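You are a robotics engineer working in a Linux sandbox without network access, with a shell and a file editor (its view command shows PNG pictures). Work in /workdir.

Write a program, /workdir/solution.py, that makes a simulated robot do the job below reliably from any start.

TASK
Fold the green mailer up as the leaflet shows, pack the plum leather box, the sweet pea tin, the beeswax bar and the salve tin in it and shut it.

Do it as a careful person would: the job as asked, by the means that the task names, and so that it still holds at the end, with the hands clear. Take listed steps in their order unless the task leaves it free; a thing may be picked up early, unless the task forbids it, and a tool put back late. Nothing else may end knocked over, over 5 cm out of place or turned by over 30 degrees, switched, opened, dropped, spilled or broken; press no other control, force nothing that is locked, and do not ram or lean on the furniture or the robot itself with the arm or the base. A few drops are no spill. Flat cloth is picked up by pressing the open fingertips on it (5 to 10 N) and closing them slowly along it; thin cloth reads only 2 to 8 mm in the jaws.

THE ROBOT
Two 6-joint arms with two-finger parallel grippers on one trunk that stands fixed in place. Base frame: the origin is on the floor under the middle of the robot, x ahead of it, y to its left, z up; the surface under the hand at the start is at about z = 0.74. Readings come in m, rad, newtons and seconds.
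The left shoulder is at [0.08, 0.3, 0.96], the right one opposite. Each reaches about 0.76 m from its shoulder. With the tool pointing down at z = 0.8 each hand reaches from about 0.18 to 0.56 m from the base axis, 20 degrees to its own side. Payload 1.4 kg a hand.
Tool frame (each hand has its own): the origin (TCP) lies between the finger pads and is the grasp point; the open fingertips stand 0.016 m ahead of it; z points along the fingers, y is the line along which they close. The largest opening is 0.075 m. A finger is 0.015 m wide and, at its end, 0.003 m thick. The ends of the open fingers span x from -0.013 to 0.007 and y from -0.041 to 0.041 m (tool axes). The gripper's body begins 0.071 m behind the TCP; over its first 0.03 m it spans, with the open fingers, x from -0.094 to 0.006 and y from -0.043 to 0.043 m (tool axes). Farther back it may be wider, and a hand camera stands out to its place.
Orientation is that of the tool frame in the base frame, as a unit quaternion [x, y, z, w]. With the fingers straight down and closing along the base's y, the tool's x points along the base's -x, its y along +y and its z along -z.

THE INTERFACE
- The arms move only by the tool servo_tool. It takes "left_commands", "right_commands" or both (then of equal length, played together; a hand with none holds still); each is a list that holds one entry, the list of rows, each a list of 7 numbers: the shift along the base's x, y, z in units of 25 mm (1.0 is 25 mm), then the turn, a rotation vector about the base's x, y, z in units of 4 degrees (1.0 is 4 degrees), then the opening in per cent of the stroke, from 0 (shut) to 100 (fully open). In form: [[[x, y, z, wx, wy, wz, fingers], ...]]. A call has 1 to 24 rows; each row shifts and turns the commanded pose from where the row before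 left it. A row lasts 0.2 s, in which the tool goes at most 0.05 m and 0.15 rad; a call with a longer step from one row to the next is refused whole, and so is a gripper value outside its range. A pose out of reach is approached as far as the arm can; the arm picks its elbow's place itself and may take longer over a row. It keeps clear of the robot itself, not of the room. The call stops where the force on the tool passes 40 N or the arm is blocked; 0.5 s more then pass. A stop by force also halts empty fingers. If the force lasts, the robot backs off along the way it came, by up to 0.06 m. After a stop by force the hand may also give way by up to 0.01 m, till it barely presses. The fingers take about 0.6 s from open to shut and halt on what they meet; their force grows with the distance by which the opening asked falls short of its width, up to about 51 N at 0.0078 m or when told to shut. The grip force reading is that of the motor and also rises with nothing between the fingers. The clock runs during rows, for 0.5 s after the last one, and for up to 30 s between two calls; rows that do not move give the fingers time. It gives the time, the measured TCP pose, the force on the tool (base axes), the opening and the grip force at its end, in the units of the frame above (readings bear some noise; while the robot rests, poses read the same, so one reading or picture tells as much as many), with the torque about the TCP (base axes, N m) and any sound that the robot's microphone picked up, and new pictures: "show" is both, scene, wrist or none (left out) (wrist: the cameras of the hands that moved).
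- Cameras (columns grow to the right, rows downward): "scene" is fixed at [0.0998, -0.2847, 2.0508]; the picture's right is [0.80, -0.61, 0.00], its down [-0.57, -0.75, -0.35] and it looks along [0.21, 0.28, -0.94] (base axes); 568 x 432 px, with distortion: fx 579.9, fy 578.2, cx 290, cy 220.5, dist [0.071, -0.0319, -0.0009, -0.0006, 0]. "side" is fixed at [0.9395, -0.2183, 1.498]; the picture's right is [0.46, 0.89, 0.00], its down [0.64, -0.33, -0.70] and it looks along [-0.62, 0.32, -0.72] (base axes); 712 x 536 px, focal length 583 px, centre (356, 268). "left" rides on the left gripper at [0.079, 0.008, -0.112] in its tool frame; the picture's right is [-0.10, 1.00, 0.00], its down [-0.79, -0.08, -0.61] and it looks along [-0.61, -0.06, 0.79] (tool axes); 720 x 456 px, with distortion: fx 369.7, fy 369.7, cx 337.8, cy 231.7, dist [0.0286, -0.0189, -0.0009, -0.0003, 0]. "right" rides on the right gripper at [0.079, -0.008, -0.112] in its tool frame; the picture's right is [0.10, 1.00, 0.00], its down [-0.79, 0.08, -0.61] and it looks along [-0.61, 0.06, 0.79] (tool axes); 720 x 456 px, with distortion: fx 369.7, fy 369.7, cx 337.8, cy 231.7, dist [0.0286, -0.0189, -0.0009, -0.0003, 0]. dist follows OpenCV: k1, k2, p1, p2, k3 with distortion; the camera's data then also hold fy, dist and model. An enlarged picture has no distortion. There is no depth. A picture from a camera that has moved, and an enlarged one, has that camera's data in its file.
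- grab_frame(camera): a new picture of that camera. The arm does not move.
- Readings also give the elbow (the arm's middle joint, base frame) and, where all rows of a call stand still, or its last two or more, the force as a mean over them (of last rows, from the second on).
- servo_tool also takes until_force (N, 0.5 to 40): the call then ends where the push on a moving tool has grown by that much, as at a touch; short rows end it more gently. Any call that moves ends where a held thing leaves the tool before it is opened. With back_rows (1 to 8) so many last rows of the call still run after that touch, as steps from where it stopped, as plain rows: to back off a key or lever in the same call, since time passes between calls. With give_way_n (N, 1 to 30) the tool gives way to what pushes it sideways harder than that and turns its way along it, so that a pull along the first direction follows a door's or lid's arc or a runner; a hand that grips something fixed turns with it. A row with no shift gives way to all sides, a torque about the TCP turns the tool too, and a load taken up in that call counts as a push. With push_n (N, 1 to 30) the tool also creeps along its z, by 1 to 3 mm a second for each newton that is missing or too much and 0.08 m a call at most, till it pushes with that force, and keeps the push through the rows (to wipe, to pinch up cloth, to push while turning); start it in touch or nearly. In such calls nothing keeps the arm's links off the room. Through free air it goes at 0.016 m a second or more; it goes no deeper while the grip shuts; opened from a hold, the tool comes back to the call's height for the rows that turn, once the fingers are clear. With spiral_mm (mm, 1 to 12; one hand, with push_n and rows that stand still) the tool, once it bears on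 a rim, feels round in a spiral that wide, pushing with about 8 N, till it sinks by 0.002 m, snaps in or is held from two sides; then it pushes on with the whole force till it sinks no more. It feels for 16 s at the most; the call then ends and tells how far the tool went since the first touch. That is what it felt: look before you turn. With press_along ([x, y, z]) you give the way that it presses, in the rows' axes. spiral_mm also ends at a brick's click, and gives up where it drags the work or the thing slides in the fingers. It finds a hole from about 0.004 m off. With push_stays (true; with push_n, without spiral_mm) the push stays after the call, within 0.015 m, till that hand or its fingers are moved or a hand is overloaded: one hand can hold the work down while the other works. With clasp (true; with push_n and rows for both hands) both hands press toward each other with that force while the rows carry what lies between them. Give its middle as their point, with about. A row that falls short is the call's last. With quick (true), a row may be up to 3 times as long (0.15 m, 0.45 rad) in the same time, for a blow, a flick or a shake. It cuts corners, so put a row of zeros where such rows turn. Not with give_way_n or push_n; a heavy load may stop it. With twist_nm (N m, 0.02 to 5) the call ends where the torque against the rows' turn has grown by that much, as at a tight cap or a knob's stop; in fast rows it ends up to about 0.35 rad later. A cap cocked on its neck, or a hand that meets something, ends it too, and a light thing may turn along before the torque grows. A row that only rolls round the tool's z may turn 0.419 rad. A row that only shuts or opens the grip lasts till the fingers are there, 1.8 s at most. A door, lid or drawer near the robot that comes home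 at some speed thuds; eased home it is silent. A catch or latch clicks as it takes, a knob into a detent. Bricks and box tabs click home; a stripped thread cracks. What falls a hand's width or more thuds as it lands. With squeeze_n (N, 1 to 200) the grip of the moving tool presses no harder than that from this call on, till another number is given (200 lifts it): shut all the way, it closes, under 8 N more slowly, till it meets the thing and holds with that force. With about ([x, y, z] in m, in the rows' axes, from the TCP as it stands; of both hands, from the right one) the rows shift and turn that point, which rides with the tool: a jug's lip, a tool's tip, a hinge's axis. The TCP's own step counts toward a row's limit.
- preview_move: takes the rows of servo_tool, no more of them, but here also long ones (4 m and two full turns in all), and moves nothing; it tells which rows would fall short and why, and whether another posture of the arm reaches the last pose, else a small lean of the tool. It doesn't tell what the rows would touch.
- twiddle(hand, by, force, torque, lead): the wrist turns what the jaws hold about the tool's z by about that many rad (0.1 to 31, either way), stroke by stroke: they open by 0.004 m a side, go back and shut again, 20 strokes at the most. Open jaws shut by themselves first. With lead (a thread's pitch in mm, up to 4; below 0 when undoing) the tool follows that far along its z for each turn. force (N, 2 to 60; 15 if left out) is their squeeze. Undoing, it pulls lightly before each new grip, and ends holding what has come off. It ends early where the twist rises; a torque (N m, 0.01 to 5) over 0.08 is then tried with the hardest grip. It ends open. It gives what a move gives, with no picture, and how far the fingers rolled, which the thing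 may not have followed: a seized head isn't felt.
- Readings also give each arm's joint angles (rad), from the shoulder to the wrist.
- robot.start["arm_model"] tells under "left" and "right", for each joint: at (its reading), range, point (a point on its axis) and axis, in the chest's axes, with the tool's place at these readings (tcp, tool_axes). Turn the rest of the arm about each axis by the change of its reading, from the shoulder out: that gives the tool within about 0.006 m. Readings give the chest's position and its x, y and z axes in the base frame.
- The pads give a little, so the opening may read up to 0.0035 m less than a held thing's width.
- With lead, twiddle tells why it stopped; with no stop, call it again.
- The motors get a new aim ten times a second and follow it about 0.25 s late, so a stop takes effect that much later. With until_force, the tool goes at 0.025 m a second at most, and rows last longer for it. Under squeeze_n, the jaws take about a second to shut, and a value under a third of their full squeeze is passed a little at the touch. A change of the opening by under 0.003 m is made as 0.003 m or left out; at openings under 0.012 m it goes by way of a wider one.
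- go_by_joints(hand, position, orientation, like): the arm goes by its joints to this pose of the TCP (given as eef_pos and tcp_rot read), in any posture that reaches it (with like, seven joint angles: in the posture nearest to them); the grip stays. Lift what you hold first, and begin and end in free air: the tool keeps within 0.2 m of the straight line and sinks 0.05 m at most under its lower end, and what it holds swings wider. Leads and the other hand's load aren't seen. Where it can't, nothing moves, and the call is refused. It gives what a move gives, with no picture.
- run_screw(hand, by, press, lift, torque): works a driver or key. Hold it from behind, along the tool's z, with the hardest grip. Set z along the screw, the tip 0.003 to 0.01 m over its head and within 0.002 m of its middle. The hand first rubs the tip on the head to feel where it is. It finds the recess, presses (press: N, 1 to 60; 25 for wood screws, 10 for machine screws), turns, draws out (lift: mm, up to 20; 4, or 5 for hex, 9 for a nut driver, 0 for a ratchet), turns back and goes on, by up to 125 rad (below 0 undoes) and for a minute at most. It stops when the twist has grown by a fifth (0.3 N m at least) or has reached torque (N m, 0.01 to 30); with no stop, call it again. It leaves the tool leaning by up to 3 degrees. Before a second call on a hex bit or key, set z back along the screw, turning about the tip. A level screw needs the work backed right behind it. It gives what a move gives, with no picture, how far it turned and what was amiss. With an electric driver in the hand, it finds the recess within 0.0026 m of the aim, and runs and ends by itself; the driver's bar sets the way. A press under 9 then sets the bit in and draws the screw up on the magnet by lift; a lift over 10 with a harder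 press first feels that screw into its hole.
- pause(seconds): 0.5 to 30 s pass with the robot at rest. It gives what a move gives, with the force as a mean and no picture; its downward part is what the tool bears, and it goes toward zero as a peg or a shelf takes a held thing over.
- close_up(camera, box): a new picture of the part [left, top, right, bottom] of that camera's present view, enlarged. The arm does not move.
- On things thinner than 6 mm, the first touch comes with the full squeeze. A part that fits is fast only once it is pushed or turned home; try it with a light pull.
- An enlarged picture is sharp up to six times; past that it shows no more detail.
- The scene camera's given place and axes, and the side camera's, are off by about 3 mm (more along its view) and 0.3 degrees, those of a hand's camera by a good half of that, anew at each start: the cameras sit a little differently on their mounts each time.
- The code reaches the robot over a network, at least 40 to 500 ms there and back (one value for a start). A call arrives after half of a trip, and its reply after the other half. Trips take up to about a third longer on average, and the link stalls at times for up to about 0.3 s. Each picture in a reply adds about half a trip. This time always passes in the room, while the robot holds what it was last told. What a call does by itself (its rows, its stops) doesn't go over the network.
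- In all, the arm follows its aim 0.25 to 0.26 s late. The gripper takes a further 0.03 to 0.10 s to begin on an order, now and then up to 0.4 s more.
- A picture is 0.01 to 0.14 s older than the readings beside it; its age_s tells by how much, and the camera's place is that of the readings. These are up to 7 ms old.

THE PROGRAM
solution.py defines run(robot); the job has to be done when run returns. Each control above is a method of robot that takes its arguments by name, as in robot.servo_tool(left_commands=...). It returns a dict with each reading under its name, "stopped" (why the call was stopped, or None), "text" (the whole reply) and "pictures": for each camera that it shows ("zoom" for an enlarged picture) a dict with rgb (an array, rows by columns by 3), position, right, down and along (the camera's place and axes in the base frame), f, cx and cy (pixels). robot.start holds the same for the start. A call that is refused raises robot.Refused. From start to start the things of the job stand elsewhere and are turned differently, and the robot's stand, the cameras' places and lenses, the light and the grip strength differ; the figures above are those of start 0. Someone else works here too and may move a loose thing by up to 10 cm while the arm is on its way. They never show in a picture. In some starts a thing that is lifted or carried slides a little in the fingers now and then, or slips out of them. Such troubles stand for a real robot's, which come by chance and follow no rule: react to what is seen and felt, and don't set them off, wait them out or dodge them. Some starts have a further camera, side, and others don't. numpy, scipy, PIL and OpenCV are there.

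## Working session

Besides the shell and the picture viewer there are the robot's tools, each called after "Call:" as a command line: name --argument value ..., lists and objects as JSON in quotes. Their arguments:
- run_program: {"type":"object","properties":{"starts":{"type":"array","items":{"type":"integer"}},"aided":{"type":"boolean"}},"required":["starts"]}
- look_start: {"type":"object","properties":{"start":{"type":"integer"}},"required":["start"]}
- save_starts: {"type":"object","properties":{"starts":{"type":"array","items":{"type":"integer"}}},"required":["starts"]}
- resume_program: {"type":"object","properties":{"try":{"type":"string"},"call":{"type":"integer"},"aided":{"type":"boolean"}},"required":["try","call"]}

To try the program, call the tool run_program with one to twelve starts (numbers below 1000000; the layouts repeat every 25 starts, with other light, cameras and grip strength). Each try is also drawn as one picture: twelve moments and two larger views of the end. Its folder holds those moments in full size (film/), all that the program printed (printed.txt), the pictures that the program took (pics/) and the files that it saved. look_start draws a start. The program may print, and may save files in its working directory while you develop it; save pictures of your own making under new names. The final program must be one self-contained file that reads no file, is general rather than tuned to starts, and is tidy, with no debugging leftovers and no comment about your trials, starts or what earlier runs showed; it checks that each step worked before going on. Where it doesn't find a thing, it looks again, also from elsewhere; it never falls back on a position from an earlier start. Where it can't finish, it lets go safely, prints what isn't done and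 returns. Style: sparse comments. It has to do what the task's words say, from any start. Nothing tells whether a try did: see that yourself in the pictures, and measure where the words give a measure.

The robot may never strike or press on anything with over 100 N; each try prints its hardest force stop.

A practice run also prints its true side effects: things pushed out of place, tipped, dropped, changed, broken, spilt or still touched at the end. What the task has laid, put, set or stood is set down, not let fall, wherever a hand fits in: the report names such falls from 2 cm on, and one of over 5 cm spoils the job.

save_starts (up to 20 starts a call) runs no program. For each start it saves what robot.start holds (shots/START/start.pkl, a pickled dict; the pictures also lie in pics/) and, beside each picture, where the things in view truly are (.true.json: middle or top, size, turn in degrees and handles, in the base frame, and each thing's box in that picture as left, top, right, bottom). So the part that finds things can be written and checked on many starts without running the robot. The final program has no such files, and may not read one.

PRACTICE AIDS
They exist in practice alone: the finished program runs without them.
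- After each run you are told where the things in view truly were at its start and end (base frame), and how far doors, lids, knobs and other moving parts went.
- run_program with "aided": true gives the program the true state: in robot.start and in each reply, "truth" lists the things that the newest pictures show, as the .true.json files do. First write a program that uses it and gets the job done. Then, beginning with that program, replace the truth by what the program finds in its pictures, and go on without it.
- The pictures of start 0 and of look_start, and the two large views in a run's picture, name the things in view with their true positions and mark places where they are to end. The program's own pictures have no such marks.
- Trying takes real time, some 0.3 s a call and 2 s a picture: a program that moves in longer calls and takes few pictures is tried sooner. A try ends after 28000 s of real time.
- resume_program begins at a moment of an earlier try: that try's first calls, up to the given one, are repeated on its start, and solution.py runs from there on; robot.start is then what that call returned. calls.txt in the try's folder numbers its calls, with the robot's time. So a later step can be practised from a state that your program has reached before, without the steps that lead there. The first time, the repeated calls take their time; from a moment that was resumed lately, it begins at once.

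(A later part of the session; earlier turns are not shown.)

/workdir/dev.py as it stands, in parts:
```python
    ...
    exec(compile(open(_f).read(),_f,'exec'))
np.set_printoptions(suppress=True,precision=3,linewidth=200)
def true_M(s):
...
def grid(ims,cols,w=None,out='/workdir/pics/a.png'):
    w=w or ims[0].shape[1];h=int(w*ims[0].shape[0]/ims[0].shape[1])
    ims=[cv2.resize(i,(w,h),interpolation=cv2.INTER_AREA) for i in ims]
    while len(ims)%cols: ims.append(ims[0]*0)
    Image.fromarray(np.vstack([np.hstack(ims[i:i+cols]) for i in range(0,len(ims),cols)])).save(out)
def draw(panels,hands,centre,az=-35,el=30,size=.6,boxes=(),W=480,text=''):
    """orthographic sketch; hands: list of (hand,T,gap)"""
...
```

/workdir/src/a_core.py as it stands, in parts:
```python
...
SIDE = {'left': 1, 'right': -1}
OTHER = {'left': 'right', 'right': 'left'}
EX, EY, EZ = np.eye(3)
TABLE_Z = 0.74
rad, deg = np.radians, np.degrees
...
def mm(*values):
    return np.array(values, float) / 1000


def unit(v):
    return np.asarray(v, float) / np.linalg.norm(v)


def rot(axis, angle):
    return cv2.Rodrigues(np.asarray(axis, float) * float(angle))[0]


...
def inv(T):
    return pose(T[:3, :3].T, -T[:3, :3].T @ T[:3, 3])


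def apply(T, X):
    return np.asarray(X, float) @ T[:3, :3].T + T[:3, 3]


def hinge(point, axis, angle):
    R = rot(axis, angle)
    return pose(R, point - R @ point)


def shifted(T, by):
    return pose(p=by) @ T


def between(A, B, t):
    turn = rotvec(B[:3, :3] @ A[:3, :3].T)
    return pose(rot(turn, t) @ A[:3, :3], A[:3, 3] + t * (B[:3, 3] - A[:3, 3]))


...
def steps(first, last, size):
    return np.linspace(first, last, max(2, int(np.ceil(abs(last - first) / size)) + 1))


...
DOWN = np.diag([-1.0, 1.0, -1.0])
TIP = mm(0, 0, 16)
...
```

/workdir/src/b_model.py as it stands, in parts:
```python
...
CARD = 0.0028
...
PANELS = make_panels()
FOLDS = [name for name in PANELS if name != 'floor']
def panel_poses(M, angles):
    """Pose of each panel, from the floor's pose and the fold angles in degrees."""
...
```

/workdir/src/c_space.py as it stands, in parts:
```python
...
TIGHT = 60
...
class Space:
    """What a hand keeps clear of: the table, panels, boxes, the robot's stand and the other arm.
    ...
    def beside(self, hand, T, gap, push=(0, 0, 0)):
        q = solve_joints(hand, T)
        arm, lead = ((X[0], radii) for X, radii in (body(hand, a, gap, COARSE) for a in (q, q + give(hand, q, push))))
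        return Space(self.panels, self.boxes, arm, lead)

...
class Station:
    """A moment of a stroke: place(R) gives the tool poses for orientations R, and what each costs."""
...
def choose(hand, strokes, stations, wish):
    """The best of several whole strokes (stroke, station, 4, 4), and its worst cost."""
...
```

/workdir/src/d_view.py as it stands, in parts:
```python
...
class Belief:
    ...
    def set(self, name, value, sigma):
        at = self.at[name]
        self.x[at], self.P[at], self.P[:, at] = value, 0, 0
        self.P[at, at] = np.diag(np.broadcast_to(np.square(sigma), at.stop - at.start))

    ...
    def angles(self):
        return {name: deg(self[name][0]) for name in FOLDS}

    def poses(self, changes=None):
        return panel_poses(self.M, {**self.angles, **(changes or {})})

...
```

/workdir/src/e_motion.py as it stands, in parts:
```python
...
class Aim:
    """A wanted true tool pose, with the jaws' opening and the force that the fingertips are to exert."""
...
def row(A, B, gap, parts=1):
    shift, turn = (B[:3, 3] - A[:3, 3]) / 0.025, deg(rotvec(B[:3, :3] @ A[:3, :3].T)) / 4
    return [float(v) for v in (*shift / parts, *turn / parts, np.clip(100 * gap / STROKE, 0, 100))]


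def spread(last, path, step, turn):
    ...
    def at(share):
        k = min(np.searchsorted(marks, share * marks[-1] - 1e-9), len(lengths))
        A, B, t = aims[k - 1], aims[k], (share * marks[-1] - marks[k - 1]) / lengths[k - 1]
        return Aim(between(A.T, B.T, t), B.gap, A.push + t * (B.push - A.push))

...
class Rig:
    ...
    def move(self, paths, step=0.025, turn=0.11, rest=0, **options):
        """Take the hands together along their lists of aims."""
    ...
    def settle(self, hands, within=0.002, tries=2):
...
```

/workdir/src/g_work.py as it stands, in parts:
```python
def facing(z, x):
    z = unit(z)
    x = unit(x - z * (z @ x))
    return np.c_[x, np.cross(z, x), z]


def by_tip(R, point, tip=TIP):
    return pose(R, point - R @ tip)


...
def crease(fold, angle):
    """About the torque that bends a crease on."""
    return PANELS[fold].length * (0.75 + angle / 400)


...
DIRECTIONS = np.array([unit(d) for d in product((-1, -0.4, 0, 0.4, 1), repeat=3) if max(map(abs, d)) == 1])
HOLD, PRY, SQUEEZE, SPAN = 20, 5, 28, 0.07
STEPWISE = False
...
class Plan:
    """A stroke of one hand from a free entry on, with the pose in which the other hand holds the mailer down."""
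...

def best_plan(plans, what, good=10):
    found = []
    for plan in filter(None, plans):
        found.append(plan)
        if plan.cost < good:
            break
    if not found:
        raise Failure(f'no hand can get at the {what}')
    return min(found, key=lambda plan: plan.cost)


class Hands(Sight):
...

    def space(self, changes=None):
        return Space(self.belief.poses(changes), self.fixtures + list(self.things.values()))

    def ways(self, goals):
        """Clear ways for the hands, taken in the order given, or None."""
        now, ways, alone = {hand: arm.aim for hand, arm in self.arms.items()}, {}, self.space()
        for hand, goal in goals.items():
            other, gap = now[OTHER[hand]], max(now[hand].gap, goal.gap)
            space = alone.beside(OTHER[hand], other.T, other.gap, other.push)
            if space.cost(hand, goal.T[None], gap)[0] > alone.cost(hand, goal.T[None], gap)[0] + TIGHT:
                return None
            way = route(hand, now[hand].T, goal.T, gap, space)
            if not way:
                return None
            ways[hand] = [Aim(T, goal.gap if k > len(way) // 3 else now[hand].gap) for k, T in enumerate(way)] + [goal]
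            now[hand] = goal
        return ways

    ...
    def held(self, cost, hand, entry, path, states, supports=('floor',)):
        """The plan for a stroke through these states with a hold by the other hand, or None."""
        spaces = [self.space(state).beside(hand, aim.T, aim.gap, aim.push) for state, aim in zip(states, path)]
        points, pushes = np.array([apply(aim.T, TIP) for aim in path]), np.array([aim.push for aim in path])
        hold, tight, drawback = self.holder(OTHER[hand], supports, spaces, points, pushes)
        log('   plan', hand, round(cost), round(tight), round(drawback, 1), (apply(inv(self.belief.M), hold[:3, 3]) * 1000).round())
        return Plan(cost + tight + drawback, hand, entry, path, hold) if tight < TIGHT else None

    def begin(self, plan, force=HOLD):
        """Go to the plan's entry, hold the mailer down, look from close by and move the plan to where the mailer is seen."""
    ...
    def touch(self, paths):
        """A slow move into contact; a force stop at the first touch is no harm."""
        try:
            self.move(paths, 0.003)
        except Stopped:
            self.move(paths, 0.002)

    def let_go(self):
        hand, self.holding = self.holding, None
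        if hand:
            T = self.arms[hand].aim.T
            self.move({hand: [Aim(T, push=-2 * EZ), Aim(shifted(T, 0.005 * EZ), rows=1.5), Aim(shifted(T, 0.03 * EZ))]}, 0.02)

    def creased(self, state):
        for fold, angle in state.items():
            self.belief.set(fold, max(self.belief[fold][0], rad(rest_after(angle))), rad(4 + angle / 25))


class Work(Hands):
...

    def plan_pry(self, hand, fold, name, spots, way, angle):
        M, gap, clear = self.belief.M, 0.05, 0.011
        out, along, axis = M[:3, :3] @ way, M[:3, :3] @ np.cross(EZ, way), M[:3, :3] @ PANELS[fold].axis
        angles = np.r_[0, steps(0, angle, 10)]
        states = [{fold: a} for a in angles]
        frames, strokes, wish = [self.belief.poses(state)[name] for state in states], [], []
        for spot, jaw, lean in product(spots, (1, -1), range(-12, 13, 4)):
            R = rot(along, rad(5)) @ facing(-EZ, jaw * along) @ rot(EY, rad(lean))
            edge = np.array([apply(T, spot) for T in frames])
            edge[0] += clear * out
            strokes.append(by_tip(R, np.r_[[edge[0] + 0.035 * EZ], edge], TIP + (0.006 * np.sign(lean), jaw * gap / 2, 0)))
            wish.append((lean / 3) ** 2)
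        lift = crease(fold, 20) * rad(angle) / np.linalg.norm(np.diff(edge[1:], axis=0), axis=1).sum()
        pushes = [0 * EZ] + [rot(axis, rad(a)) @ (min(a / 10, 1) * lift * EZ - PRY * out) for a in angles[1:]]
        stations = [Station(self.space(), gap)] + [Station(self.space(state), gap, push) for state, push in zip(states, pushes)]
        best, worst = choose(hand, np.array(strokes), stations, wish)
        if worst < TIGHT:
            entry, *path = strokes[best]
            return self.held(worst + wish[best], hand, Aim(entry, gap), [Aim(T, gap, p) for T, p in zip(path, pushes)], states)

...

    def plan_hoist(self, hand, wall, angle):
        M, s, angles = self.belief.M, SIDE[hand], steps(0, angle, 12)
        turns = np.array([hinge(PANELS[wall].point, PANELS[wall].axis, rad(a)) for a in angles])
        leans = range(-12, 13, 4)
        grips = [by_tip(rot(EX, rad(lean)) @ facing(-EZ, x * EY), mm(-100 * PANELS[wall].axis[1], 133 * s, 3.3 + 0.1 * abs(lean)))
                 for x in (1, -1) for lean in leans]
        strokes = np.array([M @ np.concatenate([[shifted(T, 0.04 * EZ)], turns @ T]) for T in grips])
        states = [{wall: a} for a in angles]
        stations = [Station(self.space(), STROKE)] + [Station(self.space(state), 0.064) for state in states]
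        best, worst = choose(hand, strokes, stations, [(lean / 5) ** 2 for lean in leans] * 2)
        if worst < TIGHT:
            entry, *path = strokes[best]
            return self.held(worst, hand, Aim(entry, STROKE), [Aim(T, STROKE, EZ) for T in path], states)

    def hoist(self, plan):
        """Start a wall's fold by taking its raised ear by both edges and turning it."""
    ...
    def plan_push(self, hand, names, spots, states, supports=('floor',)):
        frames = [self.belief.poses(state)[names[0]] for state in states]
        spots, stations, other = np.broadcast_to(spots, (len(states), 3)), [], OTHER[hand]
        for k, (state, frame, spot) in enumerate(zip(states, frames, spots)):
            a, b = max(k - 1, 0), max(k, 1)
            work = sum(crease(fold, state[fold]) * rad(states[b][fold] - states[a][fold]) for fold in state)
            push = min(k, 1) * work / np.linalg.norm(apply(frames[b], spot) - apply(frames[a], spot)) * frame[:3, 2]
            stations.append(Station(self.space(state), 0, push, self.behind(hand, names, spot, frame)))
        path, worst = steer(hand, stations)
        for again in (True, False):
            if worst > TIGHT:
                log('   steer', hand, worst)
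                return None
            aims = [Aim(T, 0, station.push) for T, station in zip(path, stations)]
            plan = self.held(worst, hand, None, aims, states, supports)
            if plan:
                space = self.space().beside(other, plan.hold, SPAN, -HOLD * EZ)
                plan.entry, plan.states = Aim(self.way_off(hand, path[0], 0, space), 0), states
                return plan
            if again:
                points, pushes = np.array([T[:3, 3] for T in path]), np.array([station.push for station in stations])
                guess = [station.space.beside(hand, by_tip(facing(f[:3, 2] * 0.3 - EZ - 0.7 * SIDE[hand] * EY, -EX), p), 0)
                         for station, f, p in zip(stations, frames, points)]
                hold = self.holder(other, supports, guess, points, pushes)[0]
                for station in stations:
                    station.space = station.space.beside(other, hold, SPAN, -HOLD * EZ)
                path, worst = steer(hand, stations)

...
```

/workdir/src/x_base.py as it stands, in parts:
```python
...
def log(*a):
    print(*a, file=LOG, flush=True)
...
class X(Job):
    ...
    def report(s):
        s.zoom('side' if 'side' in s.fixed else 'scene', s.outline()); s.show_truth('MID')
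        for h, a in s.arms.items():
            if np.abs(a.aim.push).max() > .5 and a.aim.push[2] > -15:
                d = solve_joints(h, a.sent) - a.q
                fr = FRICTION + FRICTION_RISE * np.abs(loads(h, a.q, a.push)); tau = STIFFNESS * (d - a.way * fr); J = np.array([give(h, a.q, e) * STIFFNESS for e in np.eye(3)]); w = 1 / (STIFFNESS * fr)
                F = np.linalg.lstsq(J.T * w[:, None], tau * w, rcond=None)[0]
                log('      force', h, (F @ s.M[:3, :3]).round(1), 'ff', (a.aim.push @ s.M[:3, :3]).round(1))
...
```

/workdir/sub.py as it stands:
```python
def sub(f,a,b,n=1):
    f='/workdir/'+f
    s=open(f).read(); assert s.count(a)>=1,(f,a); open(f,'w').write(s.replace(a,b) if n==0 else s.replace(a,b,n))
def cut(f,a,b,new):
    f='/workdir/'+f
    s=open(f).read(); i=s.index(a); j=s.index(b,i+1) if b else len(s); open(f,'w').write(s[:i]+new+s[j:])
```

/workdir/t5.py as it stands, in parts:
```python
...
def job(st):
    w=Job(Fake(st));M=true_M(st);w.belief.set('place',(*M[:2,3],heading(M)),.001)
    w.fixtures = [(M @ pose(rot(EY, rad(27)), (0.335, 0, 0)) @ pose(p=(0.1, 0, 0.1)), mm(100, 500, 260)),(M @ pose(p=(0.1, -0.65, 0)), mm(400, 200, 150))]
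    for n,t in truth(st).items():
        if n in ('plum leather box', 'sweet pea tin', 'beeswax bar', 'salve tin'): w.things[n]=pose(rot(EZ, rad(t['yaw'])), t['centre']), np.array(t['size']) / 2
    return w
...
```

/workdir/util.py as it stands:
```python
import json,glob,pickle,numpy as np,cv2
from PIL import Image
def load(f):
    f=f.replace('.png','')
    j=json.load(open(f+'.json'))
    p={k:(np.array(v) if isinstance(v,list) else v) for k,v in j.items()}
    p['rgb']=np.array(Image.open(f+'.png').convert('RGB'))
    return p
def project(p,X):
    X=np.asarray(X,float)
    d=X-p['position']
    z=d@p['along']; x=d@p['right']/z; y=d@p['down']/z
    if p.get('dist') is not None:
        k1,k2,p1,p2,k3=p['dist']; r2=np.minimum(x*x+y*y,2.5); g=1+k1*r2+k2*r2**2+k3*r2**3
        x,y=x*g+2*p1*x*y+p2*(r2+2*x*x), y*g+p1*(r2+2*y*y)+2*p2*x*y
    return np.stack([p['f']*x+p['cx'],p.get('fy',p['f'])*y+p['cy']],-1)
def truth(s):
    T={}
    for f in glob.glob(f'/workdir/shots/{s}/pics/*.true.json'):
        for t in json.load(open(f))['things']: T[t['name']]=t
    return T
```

```bash
cd /workdir; cp -r src old/src_0 ; python3 - <<'E'
from sub import *
f='src/g_work.py'
sub('src/e_motion.py',"return Aim(between(A.T, B.T, t), B.gap, A.push + t * (B.push - A.push))","return Aim(between(A.T, B.T, t), A.gap + t * (B.gap - A.gap), A.push + t * (B.push - A.push))")
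cut(f,"    def space(self, changes=None):","    def ways(",'''    def space(self, changes=None, without=()):
        panels = {name: T for name, T in self.belief.poses(changes).items() if name not in without}
        return Space(panels, self.fixtures + list(self.things.values()))

    def grips(self, hand):
        return self.holding == hand and self.arms[hand].aim.gap < 0.005

    def room(self, hand, changes=None, without=()):
        """The space of a working hand; it includes the other hand while that grips a wall."""
        space, aim = self.space(changes, without), self.arms[OTHER[hand]].aim
        return space.beside(OTHER[hand], aim.T, aim.gap, aim.push) if self.grips(OTHER[hand]) else space

''')
sub(f,'''or None."""
        spaces = [self.space(state).beside''','''or None."""
        if self.grips(OTHER[hand]):
            return Plan(cost, hand, entry, path)
        spaces = [self.space(state).beside''')
cut(f,"        hand, self.holding = self.holding, None","    def creased",'''        hand = self.holding
        if hand:
            T, gripped, self.holding = self.arms[hand].aim.T, self.grips(hand), None
            if gripped:
                self.move({hand: [Aim(T, push=-EZ)]})
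                self.move({hand: [Aim(T, 0.026)]}, squeeze_n=200)
                clear = (TABLE_Z + 0.085 - apply(T, TIP)[2]) / T[2, 2]
                self.move({hand: [Aim(shifted(T, min(clear, -0.02) * T[:3, 2]))]}, 0.015)
            else:
                self.move({hand: [Aim(T, push=-2 * EZ), Aim(shifted(T, 0.005 * EZ), rows=1.5), Aim(shifted(T, 0.03 * EZ))]}, 0.02)

''')
cut(f,"    def plan_pry(","    def plan_hoist",'''    def edge_keys(self, fold, name, spot, way, finger, angles, force, depth, tilt, gap, bend=()):
        """Keys that push a panel's edge up; force, depth, tilt and gap are tables over the angle."""
        keys, start, sunk = [], angles[0], None
        for angle in angles:
            state = {fold: angle, **{other: max(self.belief.angles[other], min(angle / 2, 6)) for other in bend}}
            edge = apply(panel_poses(np.eye(4), {**self.belief.angles, **state})[name], spot)
            u, z, sunk = edge @ way, edge[2], min(edge[2], 0.015) if sunk is None else sunk
            push, deep, lean, wide = (np.interp(angle, *table) for table in (force, depth, tilt, gap))
            need = crease(fold, angle) * min((angle - start) / (12 + start), 1)
            lift = max((need - push * z) / max(u - PANELS[fold].point @ way, 0.01), -0.3 * push)
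            deep, lean = max(deep / 1000, sunk), rad(lean)
            u += (finger < 0) * (0.003 + 0.107 * deep) - deep * np.sin(lean)
            keys.append(Key(state, (u, max(z - deep * np.cos(lean), 0)), deg(lean), wide / 1000, (-push, lift)))
        return keys

    def plan_across(self, hand, way, finger, keys, places, leans, touched):
        """The best stroke through the keys by the outer (1) or the inner (-1) finger.

        Places along the crease and pairs of first and last sideways leans come with what each costs."""
        M, first = self.belief.M, keys[0]
        out, along = M[:3, :3] @ way, M[:3, :3] @ np.cross(EZ, way)
        keys = [Key(first.state, first.tip + offset, first.tilt, first.gap, (0, 0)) for offset in ((0.011, 0.035), (0.011, 0))] + keys
        shares = np.clip((np.array([max(key.state.values()) + sum(key.state.values()) for key in keys]) - 50) / 90, 0, 1)
        strokes, wish = [], []
        for (place, dislike), sign, (start, end, strain) in product(places, (1, -1), leans):
            strokes.append([])
            wish.append(dislike + strain)
            for key, share in zip(keys, shares):
                lean = start + share * (end - start)
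                R = rot(along, rad(key.tilt)) @ rot(out, rad(lean)) @ facing(-EZ, sign * along)
                tip = TIP + (0.006 * np.clip(-sign * lean / 4, -1, 1) * (1 - share), finger * sign * key.gap / 2, 0)
                strokes[-1].append(by_tip(R, M[:3, 3] + key.tip[0] * out + place * along + key.tip[1] * EZ, tip))
        pushes = [key.push[0] * out + key.push[1] * EZ for key in keys]
        stations = [Station(self.room(hand, key.state, touched * (k > 1)), key.gap, push) for k, (key, push) in enumerate(zip(keys, pushes))]
        best, worst = choose(hand, np.array(strokes), stations, wish)
        log('   across', hand, round(worst), round(wish[best], 1), list(product(places, (1, -1), leans))[best])
        if worst < TIGHT:
            entry, *path = (Aim(T, key.gap, push) for T, key, push in zip(strokes[best], keys, pushes))
            return self.held(worst + wish[best], hand, entry, path, [key.state for key in keys[1:]])

    def meet(self, plan, force=HOLD):
        """Set a finger against the edge; returns the rest of the stroke, moved to where the edge was felt."""
        hand, (beside, edge, *arc) = plan.hand, self.begin(plan, force)
        out = unit(beside.T[:3, 3] - edge.T[:3, 3])
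        down = -2 * EZ * (apply(beside.T, TIP)[2] < TABLE_Z + 0.006)
        self.move({hand: [Aim(shifted(beside.T, 0.008 * EZ))]}, 0.012)
        self.settle([hand], 0.004)
        self.touch({hand: [Aim(beside.T, push=down)]})
        if not down.any():
            return [edge, *arc]
        self.move({hand: [Aim(edge.T, push=0.75 * down), Aim(edge.T, push=edge.push + down / 2)]}, 0.005)
        miss = self.arms[hand].T[:3, 3] - edge.T[:3, 3]
        log('   miss', (miss @ self.belief.M[:3, :3] * 1000).round(1))
        if abs(miss @ out) < 0.011:
            return [Aim(shifted(aim.T, miss), aim.gap, aim.push) for aim in arc]

    def leave(self, hand, out):
        T = self.arms[hand].aim.T
        self.move({hand: [Aim(shifted(T, d * out + h * EZ)) for d, h in ((0.003, 0), (0.014, 0.012), (0.014, 0.03))]}, 0.015)

    def plan_pry(self, hand, wall):
        ear, way = f'{hand} {wall} ear', SIDE[hand] * EY
        keys = self.edge_keys(ear, ear, 0.1666 * way, way, 1, steps(0, 44, 9), ((0, 44), (5, 4.4)), ([0], [0]), ([0], [5]), ([0], [50]))
        places = [(SIDE[hand] * PANELS[wall].axis[1] * x, 0) for x in mm(88, 96, 104)]
        return self.plan_across(hand, way, 1, keys, places, [(a, a, (a / 3) ** 2) for a in range(-12, 13, 4)], [ear])

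    def pry(self, plan):
        """Lift a flat ear by the friction of a finger pad against its edge."""
        arc = self.meet(plan)
        if arc:
            self.move({plan.hand: arc}, 0.009)
            self.report()
        self.leave(plan.hand, SIDE[plan.hand] * self.belief.M[:3, 1])

    def plan_front(self, hand):
        s, now = SIDE[hand], self.belief.angles['front']
        keys = self.edge_keys('front', 'front', -0.134 * EX, -EX, 1, steps(now * (now > 4), 70, 9), ((15, 45, 70), (7, 4.5, 3.5)),
                              ((40, 70), (0, 25)), ((30, 70), (5, 20)), ((40, 70), (35, 14)))
        places = [(-s * y / 1000, ((y - 60) / 12) ** 2) for y in (30, 45, 60, 75, 90)]
        leans = [(s * a, s * b, (a / 3) ** 2 + ((b - FRONT_LEAN) / 5) ** 2) for a in range(-8, 13, 4) for b in range(-8, 33, 8)]
        return self.plan_across(hand, -EX, 1, keys, places, leans, ['front'])

    def raise_front(self, plan):
        """Pry the front wall up, grip it and stand it upright; this hand then holds the mailer."""
        hand, arc = plan.hand, self.meet(plan, 25)
        if not arc:
            return self.leave(hand, -self.belief.M[:3, 0])
        if STEPWISE:
            for k in range(0, len(arc), 2):
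                self.move({hand: arc[k:k + 2]}, 0.008)
                self.report()
        else:
            self.move({hand: arc}, 0.008)
        M, last = self.belief.M, arc[-1]
        across = last.T[:3, 1] * np.sign(last.T[:3, 1] @ M[:3, 0])
        grip = shifted(last.T, -(last.gap - CARD) / 2 * across)
        self.move({hand: [Aim(grip, 0, -2 * EZ, 3)]}, rest=2, squeeze_n=40)
        self.let_go()
        self.holding = hand
        axis = apply(M, PANELS['front'].point), M[:3, 1]
        self.move({hand: [Aim(hinge(*axis, rad(a)) @ grip, 0, -3 * EZ) for a in (10, 21)]}, 0.008, 0.06)
        self.move({hand: [Aim(self.arms[hand].aim.T, 0, -CLAMP * EZ)]})
        self.belief.set('front', rad(90), rad(3))
        return True

    def plan_side(self, hand):
        outer, top, inner = (f'{hand} {name}' for name in ('outer', 'top', 'inner'))
        way, now = SIDE[hand] * EY, self.belief.angles[outer]
        angles = [a for a in (0, 4, 9, 16, 24, 33, 44, 56, 68, 80) if a > now + 3 or now < 3]
        keys = self.edge_keys(outer, inner, 0.2483 * way, way, -1, [now] * (now >= 3) + angles, ((10, 35, 60), (4, 2.8, 1.2)),
                              ((28, 60), (0, 24)), ([0], [11]), ((33, 80), (0, 52)), (top, inner))
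        for roll, radius, tilt in ((25, 41, 11), (50, 40, 11), (75, 39, 11), (100, 38, 11), (125, 41, 8), (150, 45, 4), (168, 48, 0)):
            state = {outer: 90, top: roll / 2, inner: roll / 2}
            frame = panel_poses(np.eye(4), state)[inner]
            tip = apply(frame, (0.1831 + radius / 1000) * way)
            u, push = tip @ way + 0.003 * (roll < 90), 3.3 * frame[:3, 2]
            gap = np.interp(roll, (75, 125), (0.052, 0.111 - u))
            keys.append(Key(state, (u, tip[2]), tilt, gap, (min(push @ way, 0), push[2])))
        places = [(x, 0) for x in mm(-16, -8, 0, 8, 16)]
        leans = [(-SIDE[hand] * a, -SIDE[hand] * b, (a / 3) ** 2 + (b / 12) ** 2) for a in range(-4, 13, 4) for b in range(-8, 41, 8)]
        return self.plan_across(hand, way, -1, keys, places, leans, [outer, top, inner, f'{hand} front ear', f'{hand} back ear'])

    def roll_side(self, plan):
        """Pry a side up, roll its inner wall over and squeeze it home; this hand then grips the side."""
        hand, arc = plan.hand, self.meet(plan)
        out = SIDE[hand] * self.belief.M[:3, 1]
        if not arc:
            return self.leave(hand, out)
        if STEPWISE:
            for k in range(0, len(arc), 2):
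                self.move({hand: arc[k:k + 2]}, 0.012)
                self.report()
        else:
            self.move({hand: arc}, 0.012)
        last = arc[-1]
        self.move({hand: [Aim(shifted(last.T, (last.gap / 2 - 0.006) * out), 0, -2 * EZ, 3)]}, rest=3, squeeze_n=35)
        for name in ('outer', 'top', 'inner'):
            self.belief.set(f'{hand} {name}', rad(90), rad(3))
        return True

''')
sub(f,"HOLD, PRY, SQUEEZE, SPAN = 20, 5, 28, 0.07","HOLD, CLAMP, SQUEEZE, SPAN = 20, 14, 28, 0.07\nFRONT_LEAN = 16")
sub(f,"def best_plan(",'''class Key:
    """A moment of a stroke across a crease. The fingertip's place and its push are given outward and up."""

    def __init__(self, state, tip, tilt, gap, push):
        self.state, self.tip, self.tilt, self.gap, self.push = state, np.array(tip), tilt, gap, push


def best_plan(''')
sub(f,"stations.append(Station(self.space(state), 0, push, self.behind","stations.append(Station(self.room(hand, state), 0, push, self.behind")
sub(f,'''                space = self.space().beside(other, plan.hold, SPAN, -HOLD * EZ)
''','''                space = self.room(hand) if plan.hold is None else self.space().beside(other, plan.hold, SPAN, -HOLD * EZ)
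''')
E
cat > t8.py <<'E'
from t5 import *
import dev
def mk(x,y,yaw):
    w=job(16); w.things={}; w.fixtures=[]; w.belief.set('place',(x,y,rad(yaw)),.001); w.belief.set('back',rad(82),.01); return w
def pinch(w,p):
    M=w.belief.M; last=p.path[-1]
    across = last.T[:3, 1] * np.sign(last.T[:3, 1] @ M[:3, 0])
    grip = shifted(last.T, -(last.gap - CARD) / 2 * across)
    w.arms[p.hand].aim=Aim(hinge(apply(M, PANELS['front'].point), M[:3, 1],rad(21))@grip,0,-14*EZ); w.holding=p.hand; w.belief.set('front',rad(90),.01)
def ear(w,h,wall,top=150):
    e=f'{h} {wall} ear'; S=[{e:a} for a in steps(w.belief.angles[e]-1,top,15)]
    return w.plan_push(h,(e,),mm(-104*PANELS[wall].axis[1],SIDE[h]*150,0),S)
if __name__=='__main__':
  ims=[]
  for P in ((.42,0,0),(.45,0,0),(.39,0,0)):
    w=mk(*P); print('==',P); t=time.time()
    p=w.plan_front('right')
    if not p: continue
    M=w.belief.M
    for k in (1,-1): ims.append(draw(w.belief.poses({'front':0 if k>0 else 70}),[('right',p.path[k].T,p.path[k].gap),('left',p.hold,.07)],M[:3,3]+.1*EZ,az=50,el=25,size=.7))
    pinch(w,p)
    for wall in ('front','back'):
        q=ear(w,'left',wall); print(wall,q and round(q.cost),q and [round(deg(np.arccos(-a.T[2,2]))) for a in q.path])
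        w.belief.set(f'left {wall} ear',rad(80),.01)
    q=w.plan_side('left'); print(time.time()-t)
    if q: ims.append(draw(w.belief.poses({'left outer':90,'left top':84,'left inner':84}),[('left',q.path[-1].T,q.path[-1].gap),('right',w.arms['right'].aim.T,0)],M[:3,3]+.1*EZ,az=20,el=25,size=.7))
  grid(ims,3)
E
python3 - <<'E'
import sys; sys.path.insert(0,'/workdir')
from sub import *
sub('dev.py',"np.set_printoptions","log=print\nnp.set_printoptions")
E
python3 t8.py
```

```text
== (0.42, 0, 0)
   across right 0 0.0 ((0.06, 0.0), 1, (0, -16, 0.0))
   plan right 0 105 102.9 [  0. 103.  17.]
== (0.45, 0, 0)
   across right 0 0.0 ((0.06, 0.0), 1, (0, -16, 0.0))
   plan right 0 84 102.9 [  0. 103.  17.]
== (0.39, 0, 0)
   across right 0 0.0 ((0.06, 0.0), 1, (0, -16, 0.0))
   plan right 0 114 102.9 [  0. 103.  17.]Traceback (most recent call last):
  File "/workdir/t8.py", line 27, in <module>
    grid(ims,3)
    ~~~~^^^^^^^
  File "/workdir/dev.py", line 11, in grid
    w=w or ims[0].shape[1];h=int(w*ims[0].shape[0]/ims[0].shape[1])
           ~~~^^^
IndexError: list index out of range
```

```bash
cd /workdir; cat > t9.py <<'E'
from t8 import *
w=mk(.42,0,0); M=w.belief.M
got=[]
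w.held=lambda *a:got.append(a)
dev.FRONT_LEAN=16
w.plan_front('right')
cost,hand,entry,path,states=got[0]
ims=[]
for x,y,turn,lean in ((20,0,90,0),(20,0,90,12),(20,-20,90,24),(10,20,90,24),(20,0,270,-24),(20,0,270,-12),(30,0,0,12),(30,0,0,24)):
    T=M@by_tip(rot(EZ,rad(turn))@DOWN@rot(EY,rad(lean)),mm(x,y,2.8))
    c=[round(w.space(st).beside(hand,a.T,a.gap,a.push).cost('left',T[None],.07,push=-20*EZ)[0]) for st,a in zip(states,path)]
    c0=[round(w.space(st).beside(hand,a.T,a.gap).cost('left',T[None],.07)[0]) for st,a in zip(states,path)]
    print(x,y,turn,lean,T[:3,2].round(2),T[:3,0].round(2),c,c0,round(w.space().cost('left',T[None],.07)[0]))
    ims.append(draw(w.belief.poses({'front':70}),[('right',path[-1].T,path[-1].gap),('left',T,.07)],M[:3,3]+.12*EZ,az=0,el=40,size=.8))
grid(ims,4,400)
E
python3 t9.py
```

```text
   across right 0 0.0 ((0.06, 0.0), 1, (0, -16, 0.0))
20 0 90 0 [ 0.  0. -1.] [-0. -1.  0.] [665, 994, 1098, 1180, 1317, 1203, 841, 730, 770, 872] [1741, 1741, 1741, 1741, 1741, 1741, 1741, 1741, 1741, 1741] 1741
20 0 90 12 [-0.   -0.21 -0.98] [-0.   -0.98  0.21] [1924, 886, 933, 875, 756, 627, 535, 489, 489, 532] [1815, 1815, 1815, 1815, 1815, 1815, 1815, 1815, 1815, 1815] 1815
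20 -20 90 24 [-0.   -0.41 -0.91] [-0.   -0.91  0.41] [2134, 940, 967, 885, 749, 570, 470, 427, 418, 436] [2020, 2020, 2020, 2020, 2020, 2020, 2020, 2020, 2020, 2020] 2020
10 20 90 24 [-0.   -0.41 -0.91] [-0.   -0.91  0.41] [1204, 726, 539, 1477, 1357, 1292, 1215, 1204, 1204, 1204] [1196, 1196, 1196, 1196, 1196, 1196, 1196, 1196, 1196, 1196] 1196
20 0 270 -24 [-0.   -0.41 -0.91] [ 0.    0.91 -0.41] [1162, 1071, 914, 1055, 1129, 772, 1379, 1092, 1065, 1084] [1040, 1040, 1040, 1045, 1080, 1082, 1056, 1054, 1065, 1084] 1040
20 0 270 -12 [-0.   -0.21 -0.98] [ 0.    0.98 -0.21] [1114, 1748, 1333, 1572, 1985, 2101, 1427, 773, 1330, 1399] [1003, 1003, 1004, 1005, 1013, 1047, 1059, 1040, 1059, 1109] 1003
30 0 0 12 [-0.21  0.   -0.98] [-0.98  0.    0.21] [10000, 10000, 10000, 10000, 10000, 10000, 10000, 10000, 10000, 10000] [10000, 10000, 10000, 10000, 10000, 10000, 10000, 10000, 10000, 10000] 10000
30 0 0 24 [-0.41  0.   -0.91] [-0.91  0.    0.41] [10000, 10000, 10000, 10000, 10000, 10000, 10000, 10000, 10000, 10000] [10000, 10000, 10000, 10000, 10000, 10000, 10000, 10000, 10000, 10000] 10000
```

View /workdir/pics/a.png

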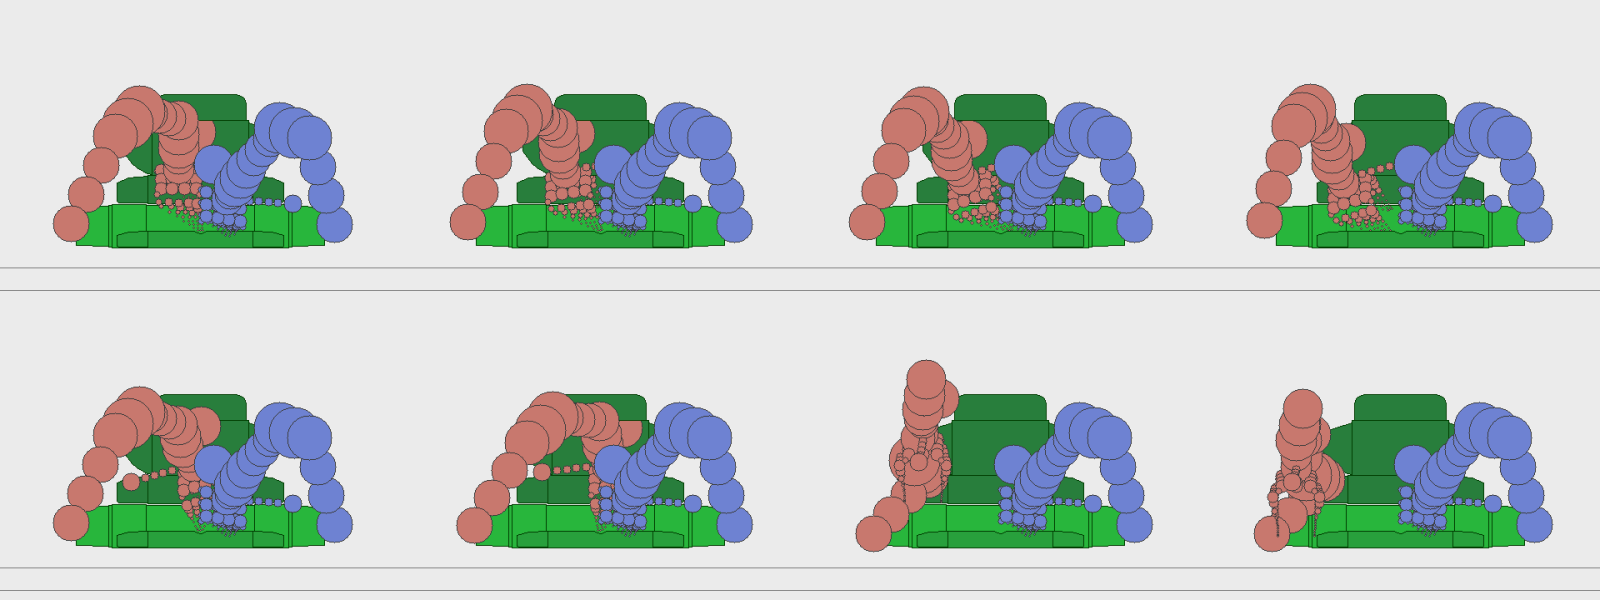

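```bash
cd /workdir
python3 - <<'E'
from sub import *
f='src/g_work.py'
cut(f,"    def plan_front(","    def plan_side",'''    def plan_front(self, hand):
        s, now = SIDE[hand], self.belief.angles['front']
        keys = self.edge_keys('front', 'front', -0.134 * EX, -EX, 1, steps(now * (now > 4), 98, 9), ((15, 45, 70), (7, 4.5, 3.5)),
                              ((40, 80), (0, 16)), ((40, 98), (5, 12)), ([0], [35]))
        places = [(y, 0) for y in mm(-80, -55, -30, 30, 55, 80)]
        return self.plan_across(hand, -EX, 1, keys, places, [(a, a, (a / 3) ** 2) for a in range(-12, 13, 4)], ['front'])

    def fold_front(self, plan):
        hand, arc = plan.hand, self.meet(plan, 25)
        if arc:
            if STEPWISE:
                for k in range(0, len(arc), 2):
                    self.move({hand: arc[k:k + 2]}, 0.008)
                    self.report()
            else:
                self.move({hand: arc}, 0.008)
                self.report()
            self.creased({'front': 95})
            self.move({hand: [Aim(aim.T) for aim in arc[::-1][:len(arc) // 2 + 1]]}, 0.015)
        self.leave(hand, -self.belief.M[:3, 0])

    def plan_grip(self, hand, y, lean):
        """A grip on the front wall, from its present slant to upright."""
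        M, s, now = self.belief.M, SIDE[hand], self.belief.angles['front']
        axis, angles = (PANELS['front'].point, EY), steps(max(now, min(now + 20, 66)), 91, 12)
        strokes = []
        for sign in (1, -1):
            upright = by_tip(rot(EX, -s * rad(lean)) @ facing(-EZ, sign * EY), mm(-66.5, s * y, 44))
            arc = [hinge(*axis, rad(a - 90)) @ upright for a in angles]
            first = shifted(arc[0], -0.05 * rad(angles[0] - now) * arc[0][:3, 1] * np.sign(arc[0][0, 1]))
            strokes.append(M @ [shifted(first, -0.045 * first[:3, 2]), first, *arc])
        stations = [Station(self.space(), 0.05), Station(self.space(without=['front']), 0.05)]
        stations += [Station(self.space({'front': a}, ['front']), 0, -CLAMP * EZ * (a > 90)) for a in angles]
        best, worst = choose(hand, np.array(strokes), stations, [0, 8 * FLIP])
        if worst < TIGHT:
            entry, first, *arc = strokes[best]
            return Plan(worst, hand, Aim(entry, 0.05), [Aim(first, 0.05)] + [Aim(T, 0, -3 * EZ) for T in arc])

    def grip_front(self, plan):
        """Grip the front wall and stand it upright; this hand then holds the mailer."""
        self.let_go()
        hand, (first, shut, *arc) = plan.hand, self.begin(plan)
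        self.move({hand: [first]}, 0.012)
        self.settle([hand], 0.004)
        self.move({hand: [Aim(shut.T, 0, -EZ, 4)]}, rest=2, squeeze_n=40)
        self.move({hand: arc + [Aim(arc[-1].T, 0, -CLAMP * EZ)]}, 0.008, 0.06)
        self.holding = hand
        self.belief.set('front', rad(90), rad(3))

''')
sub(f,"FRONT_LEAN = 16","FLIP = 1")
E
cat > t8.py <<'E'
from t5 import *
import dev
dev.log=lambda *a:None
def mk(x,y,yaw,**ang):
    w=job(16); w.things={}; w.fixtures=[]; w.belief.set('place',(x,y,rad(yaw)),.001); put(w,**ang); return w
def put(w,**ang):
    for k,v in ang.items(): w.belief.set(k.replace('_',' '),rad(v),.01)
def ear(w,h,wall,top=150):
    e=f'{h} {wall} ear'; S=[{e:a} for a in steps(w.belief.angles[e]-1,top,15)]
    return w.plan_push(h,(e,),mm(-104*PANELS[wall].axis[1],SIDE[h]*150,0),S)
def back(w,h,sp,top=141):
    s=SIDE[h];A=steps(22,top,12);S=[{'back':a} for a in A]
    return w.plan_push(h,(h+' wing','lid','tuck'),[mm(sp[0]+(170-sp[0])*k,s*(sp[1]-30*k),0) for k in np.interp(A,(60,120),(0,1))],S,(OTHER[h]+' outer',OTHER[h]+' inner'))
C=lambda p:p and round(p.cost)
if __name__=='__main__':
  for P in ((.42,0,0),(.45,0,0),(.39,0,0),(.42,0,15),(.42,0,-15),(.42,.06,0),(.42,-.06,0)):
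    w=mk(*P,back=24); t=time.time()
    p=w.plan_front('right'); print('==',P,'front',C(p),p and (apply(inv(w.belief.M),p.hold[:3,3])*1000).round(),p and (apply(inv(w.belief.M),p.path[0].T[:3,3])*1000).round(),end=' ')
    put(w,front=48)
    print('back',[C(back(w,'right',sp)) for sp in ((200,112),(170,110))])
    for dev.FLIP in (1,-1):
     for y,lean in ((60,16),(75,28)):
      w=mk(*P,back=82,front=48)
      p=w.plan_grip('right',y,lean); row=[C(p)]
      if p:
        w.arms['right'].aim=Aim(p.path[-1].T,0,-14*EZ); w.holding='right'; put(w,front=90); row.append(p.path[-1].T[:3,0].round(1))
        for wall in ('front','back'):
            row.append(C(ear(w,'left',wall))); w.belief.set(f'left {wall} ear',rad(80),.01)
        row.append(C(w.plan_side('left')))
      print('    ',y,lean,row)
E
time python3 t8.py
```

```text
== (0.42, 0, 0) front None None None back [66, 46]Traceback (most recent call last):
  File "/workdir/t8.py", line 29, in <module>
    row.append(C(w.plan_side('left')))
                 ~~~~~~~~~~~^^^^^^^^
  File "/workdir/src/g_work.py", line 321, in plan_side
    keys = self.edge_keys(outer, inner, 0.2483 * way, way, -1, [now] * (now >= 3) + angles, ((10, 35, 60), (4, 2.8, 1.2)),
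                                                               ~~~~~~^~~~~~~~~~~~
TypeError: can't multiply sequence by non-int of type 'numpy.bool'

real	0m3.416s
user	0m5.871s
sys	0m0.250s
```

```bash
cd /workdir; python3 - <<'E'
from sub import *
sub('src/d_view.py',"return {name: deg(self[name][0]) for name in FOLDS}","return {name: float(deg(self[name][0])) for name in FOLDS}")
E
cat > t9.py <<'E'
from t8 import *
dev.log=print
w=mk(.42,0,0,back=24); M=w.belief.M
got=[]
w.held=lambda *a:got.append(a)
w.plan_front('right')
cost,hand,entry,path,states=got[0]
ims=[]
for x,y,turn,lean in ((20,0,90,0),(50,0,0,0),(50,0,0,12),(50,0,0,24),(20,0,270,0),(20,20,270,-24),(50,0,180,-24),(50,0,30,24)):
    T=M@by_tip(rot(EZ,rad(turn))@DOWN@rot(EY,rad(lean)),mm(x,y,2.8))
    c=[round(w.space(st).beside(hand,a.T,a.gap,a.push).cost('left',T[None],.07,push=-20*EZ)[0]) for st,a in zip(states,path)]
    c0=[round(w.space(st).beside(hand,a.T,a.gap).cost('left',T[None],.07)[0]) for st,a in zip(states,path)]
    print(x,y,turn,lean,T[:3,2].round(2),T[:3,0].round(2),c,c0,round(w.space().cost('left',T[None],.07)[0]))
    ims.append(draw(w.belief.poses({'front':98}),[('right',path[-1].T,path[-1].gap),('left',T,.07)],M[:3,3]+.12*EZ,az=70,el=30,size=.8))
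grid(ims,4,400)
E
python3 t9.py; time python3 t8.py
```

```text
   across right 0 0.0 ((np.float64(-0.08), 0), 1, (0, 0, 0.0))
20 0 90 0 [ 0.  0. -1.] [-0. -1.  0.] [1045, 2356, 2156, 2584, 3081, 3608, 4133, 4501, 4875, 5197, 5311, 5449, 5244] [394, 394, 434, 540, 757, 1056, 1291, 1466, 1636, 1715, 1827, 2122, 2303] 394
50 0 0 0 [ 0.  0. -1.] [-1.  0.  0.] [10000, 10000, 10000, 10000, 10000, 10000, 10000, 10000, 10000, 10000, 10000, 10000, 10000] [10000, 10000, 10000, 10000, 10000, 10000, 10000, 10000, 10000, 10000, 10000, 10000, 10000] 10000
50 0 0 12 [-0.21  0.   -0.98] [-0.98  0.    0.21] [10000, 10000, 10000, 10000, 10000, 10000, 10000, 10000, 10000, 10000, 10000, 10000, 10000] [10000, 10000, 10000, 10000, 10000, 10000, 10000, 10000, 10000, 10000, 10000, 10000, 10000] 10000
50 0 0 24 [-0.41  0.   -0.91] [-0.91  0.    0.41] [10000, 10000, 10000, 10000, 10000, 10000, 10000, 10000, 10000, 10000, 10000, 10000, 10000] [10000, 10000, 10000, 10000, 10000, 10000, 10000, 10000, 10000, 10000, 10000, 10000, 10000] 10000
20 0 270 0 [ 0.  0. -1.] [0. 1. 0.] [4096, 6050, 5652, 5075, 5015, 5971, 6612, 6802, 6594, 6070, 5389, 4885, 4958] [2454, 2534, 3273, 4104, 5015, 5971, 6612, 6802, 6594, 6070, 5389, 4885, 4958] 0
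20 20 270 -24 [-0.   -0.41 -0.91] [ 0.    0.91 -0.41] [235, 1258, 1406, 1428, 1705, 2267, 2742, 3008, 3230, 3363, 3780, 4473, 5203] [0, 0, 0, 9, 121, 368, 651, 895, 1155, 1393, 1554, 1773, 2167] 0
50 0 180 -24 [-0.41  0.   -0.91] [ 0.91 -0.   -0.41] [10000, 10000, 10000, 10000, 10000, 10000, 10000, 10000, 10000, 10000, 10000, 10000, 10000] [10000, 10000, 10000, 10000, 10000, 10000, 10000, 10000, 10000, 10000, 10000, 10000, 10000] 10000
50 0 30 24 [-0.35 -0.2  -0.91] [-0.79 -0.46  0.41] [10000, 10000, 10000, 10000, 10000, 10000, 10000, 10000, 10000, 10000, 10000, 10000, 10000] [10000, 10000, 10000, 10000, 10000, 10000, 10000, 10000, 10000, 10000, 10000, 10000, 10000] 10000
== (0.42, 0, 0) front None None None back [66, 46]
     60 16 [0, array([-0. , -1. , -0.3]), 0, 0, 2]
     75 28 [0, array([-0. , -0.9, -0.5]), 0, 0, 2]
     60 16 [0, array([-0. , -1. , -0.3]), 0, 0, 2]
     75 28 [0, array([-0. , -0.9, -0.5]), 0, 0, 2]
== (0.45, 0, 0) front None None None back [None, 46]
     60 16 [0, array([-0. , -1. , -0.3]), 0, 0, 2]
     75 28 [0, array([-0. , -0.9, -0.5]), 0, 0, 2]
     60 16 [0, array([-0. , -1. , -0.3]), 0, 0, 2]
     75 28 [0, array([-0. , -0.9, -0.5]), 0, 0, 2]
== (0.39, 0, 0) front None None None back [64, 46]
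     60 16 [0, array([-0. , -1. , -0.3]), 0, 0, 2]
     75 28 [0, array([-0. , -0.9, -0.5]), 0, 0, 2]
     60 16 [0, array([-0. , -1. , -0.3]), 0, 0, 2]
     75 28 [0, array([-0. , -0.9, -0.5]), 0, 0, 2]
== (0.42, 0, 15) front None None None back [None, 95]
     60 16 [0, array([ 0.2, -0.9, -0.3]), 0, 0, 2]
     75 28 [0, array([ 0.2, -0.9, -0.5]), 0, 0, 2]
     60 16 [0, array([ 0.2, -0.9, -0.3]), 0, 0, 2]
     75 28 [0, array([ 0.2, -0.9, -0.5]), 0, 0, 2]
== (0.42, 0, -15) front None None None back [55, 57]
     60 16 [0, array([-0.3, -0.9, -0.3]), 0, 0, 2]
     75 28 [0, array([-0.2, -0.9, -0.5]), 0, 0, 2]
     60 16 [0, array([-0.3, -0.9, -0.3]), 0, 0, 2]
     75 28 [0, array([-0.2, -0.9, -0.5]), 0, 0, 2]
== (0.42, 0.06, 0) front None None None back [64, 46]
     60 16 [0, array([-0. , -1. , -0.3]), 0, 0, 2]
     75 28 [0, array([-0. , -0.9, -0.5]), 0, 0, 2]
     60 16 [0, array([-0. , -1. , -0.3]), 0, 0, 2]
     75 28 [0, array([-0. , -0.9, -0.5]), 0, 0, 2]
== (0.42, -0.06, 0) front None None None back [73, 46]
     60 16 [0, array([-0. , -1. , -0.3]), 0, 0, 2]
     75 28 [0, array([-0. , -0.9, -0.5]), 0, 0, 2]
     60 16 [0, array([-0. , -1. , -0.3]), 0, 0, 2]
     75 28 [0, array([-0. , -0.9, -0.5]), 0, 0, 2]
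real	1m6.421s
user	1m57.736s
sys	0m1.361s
```

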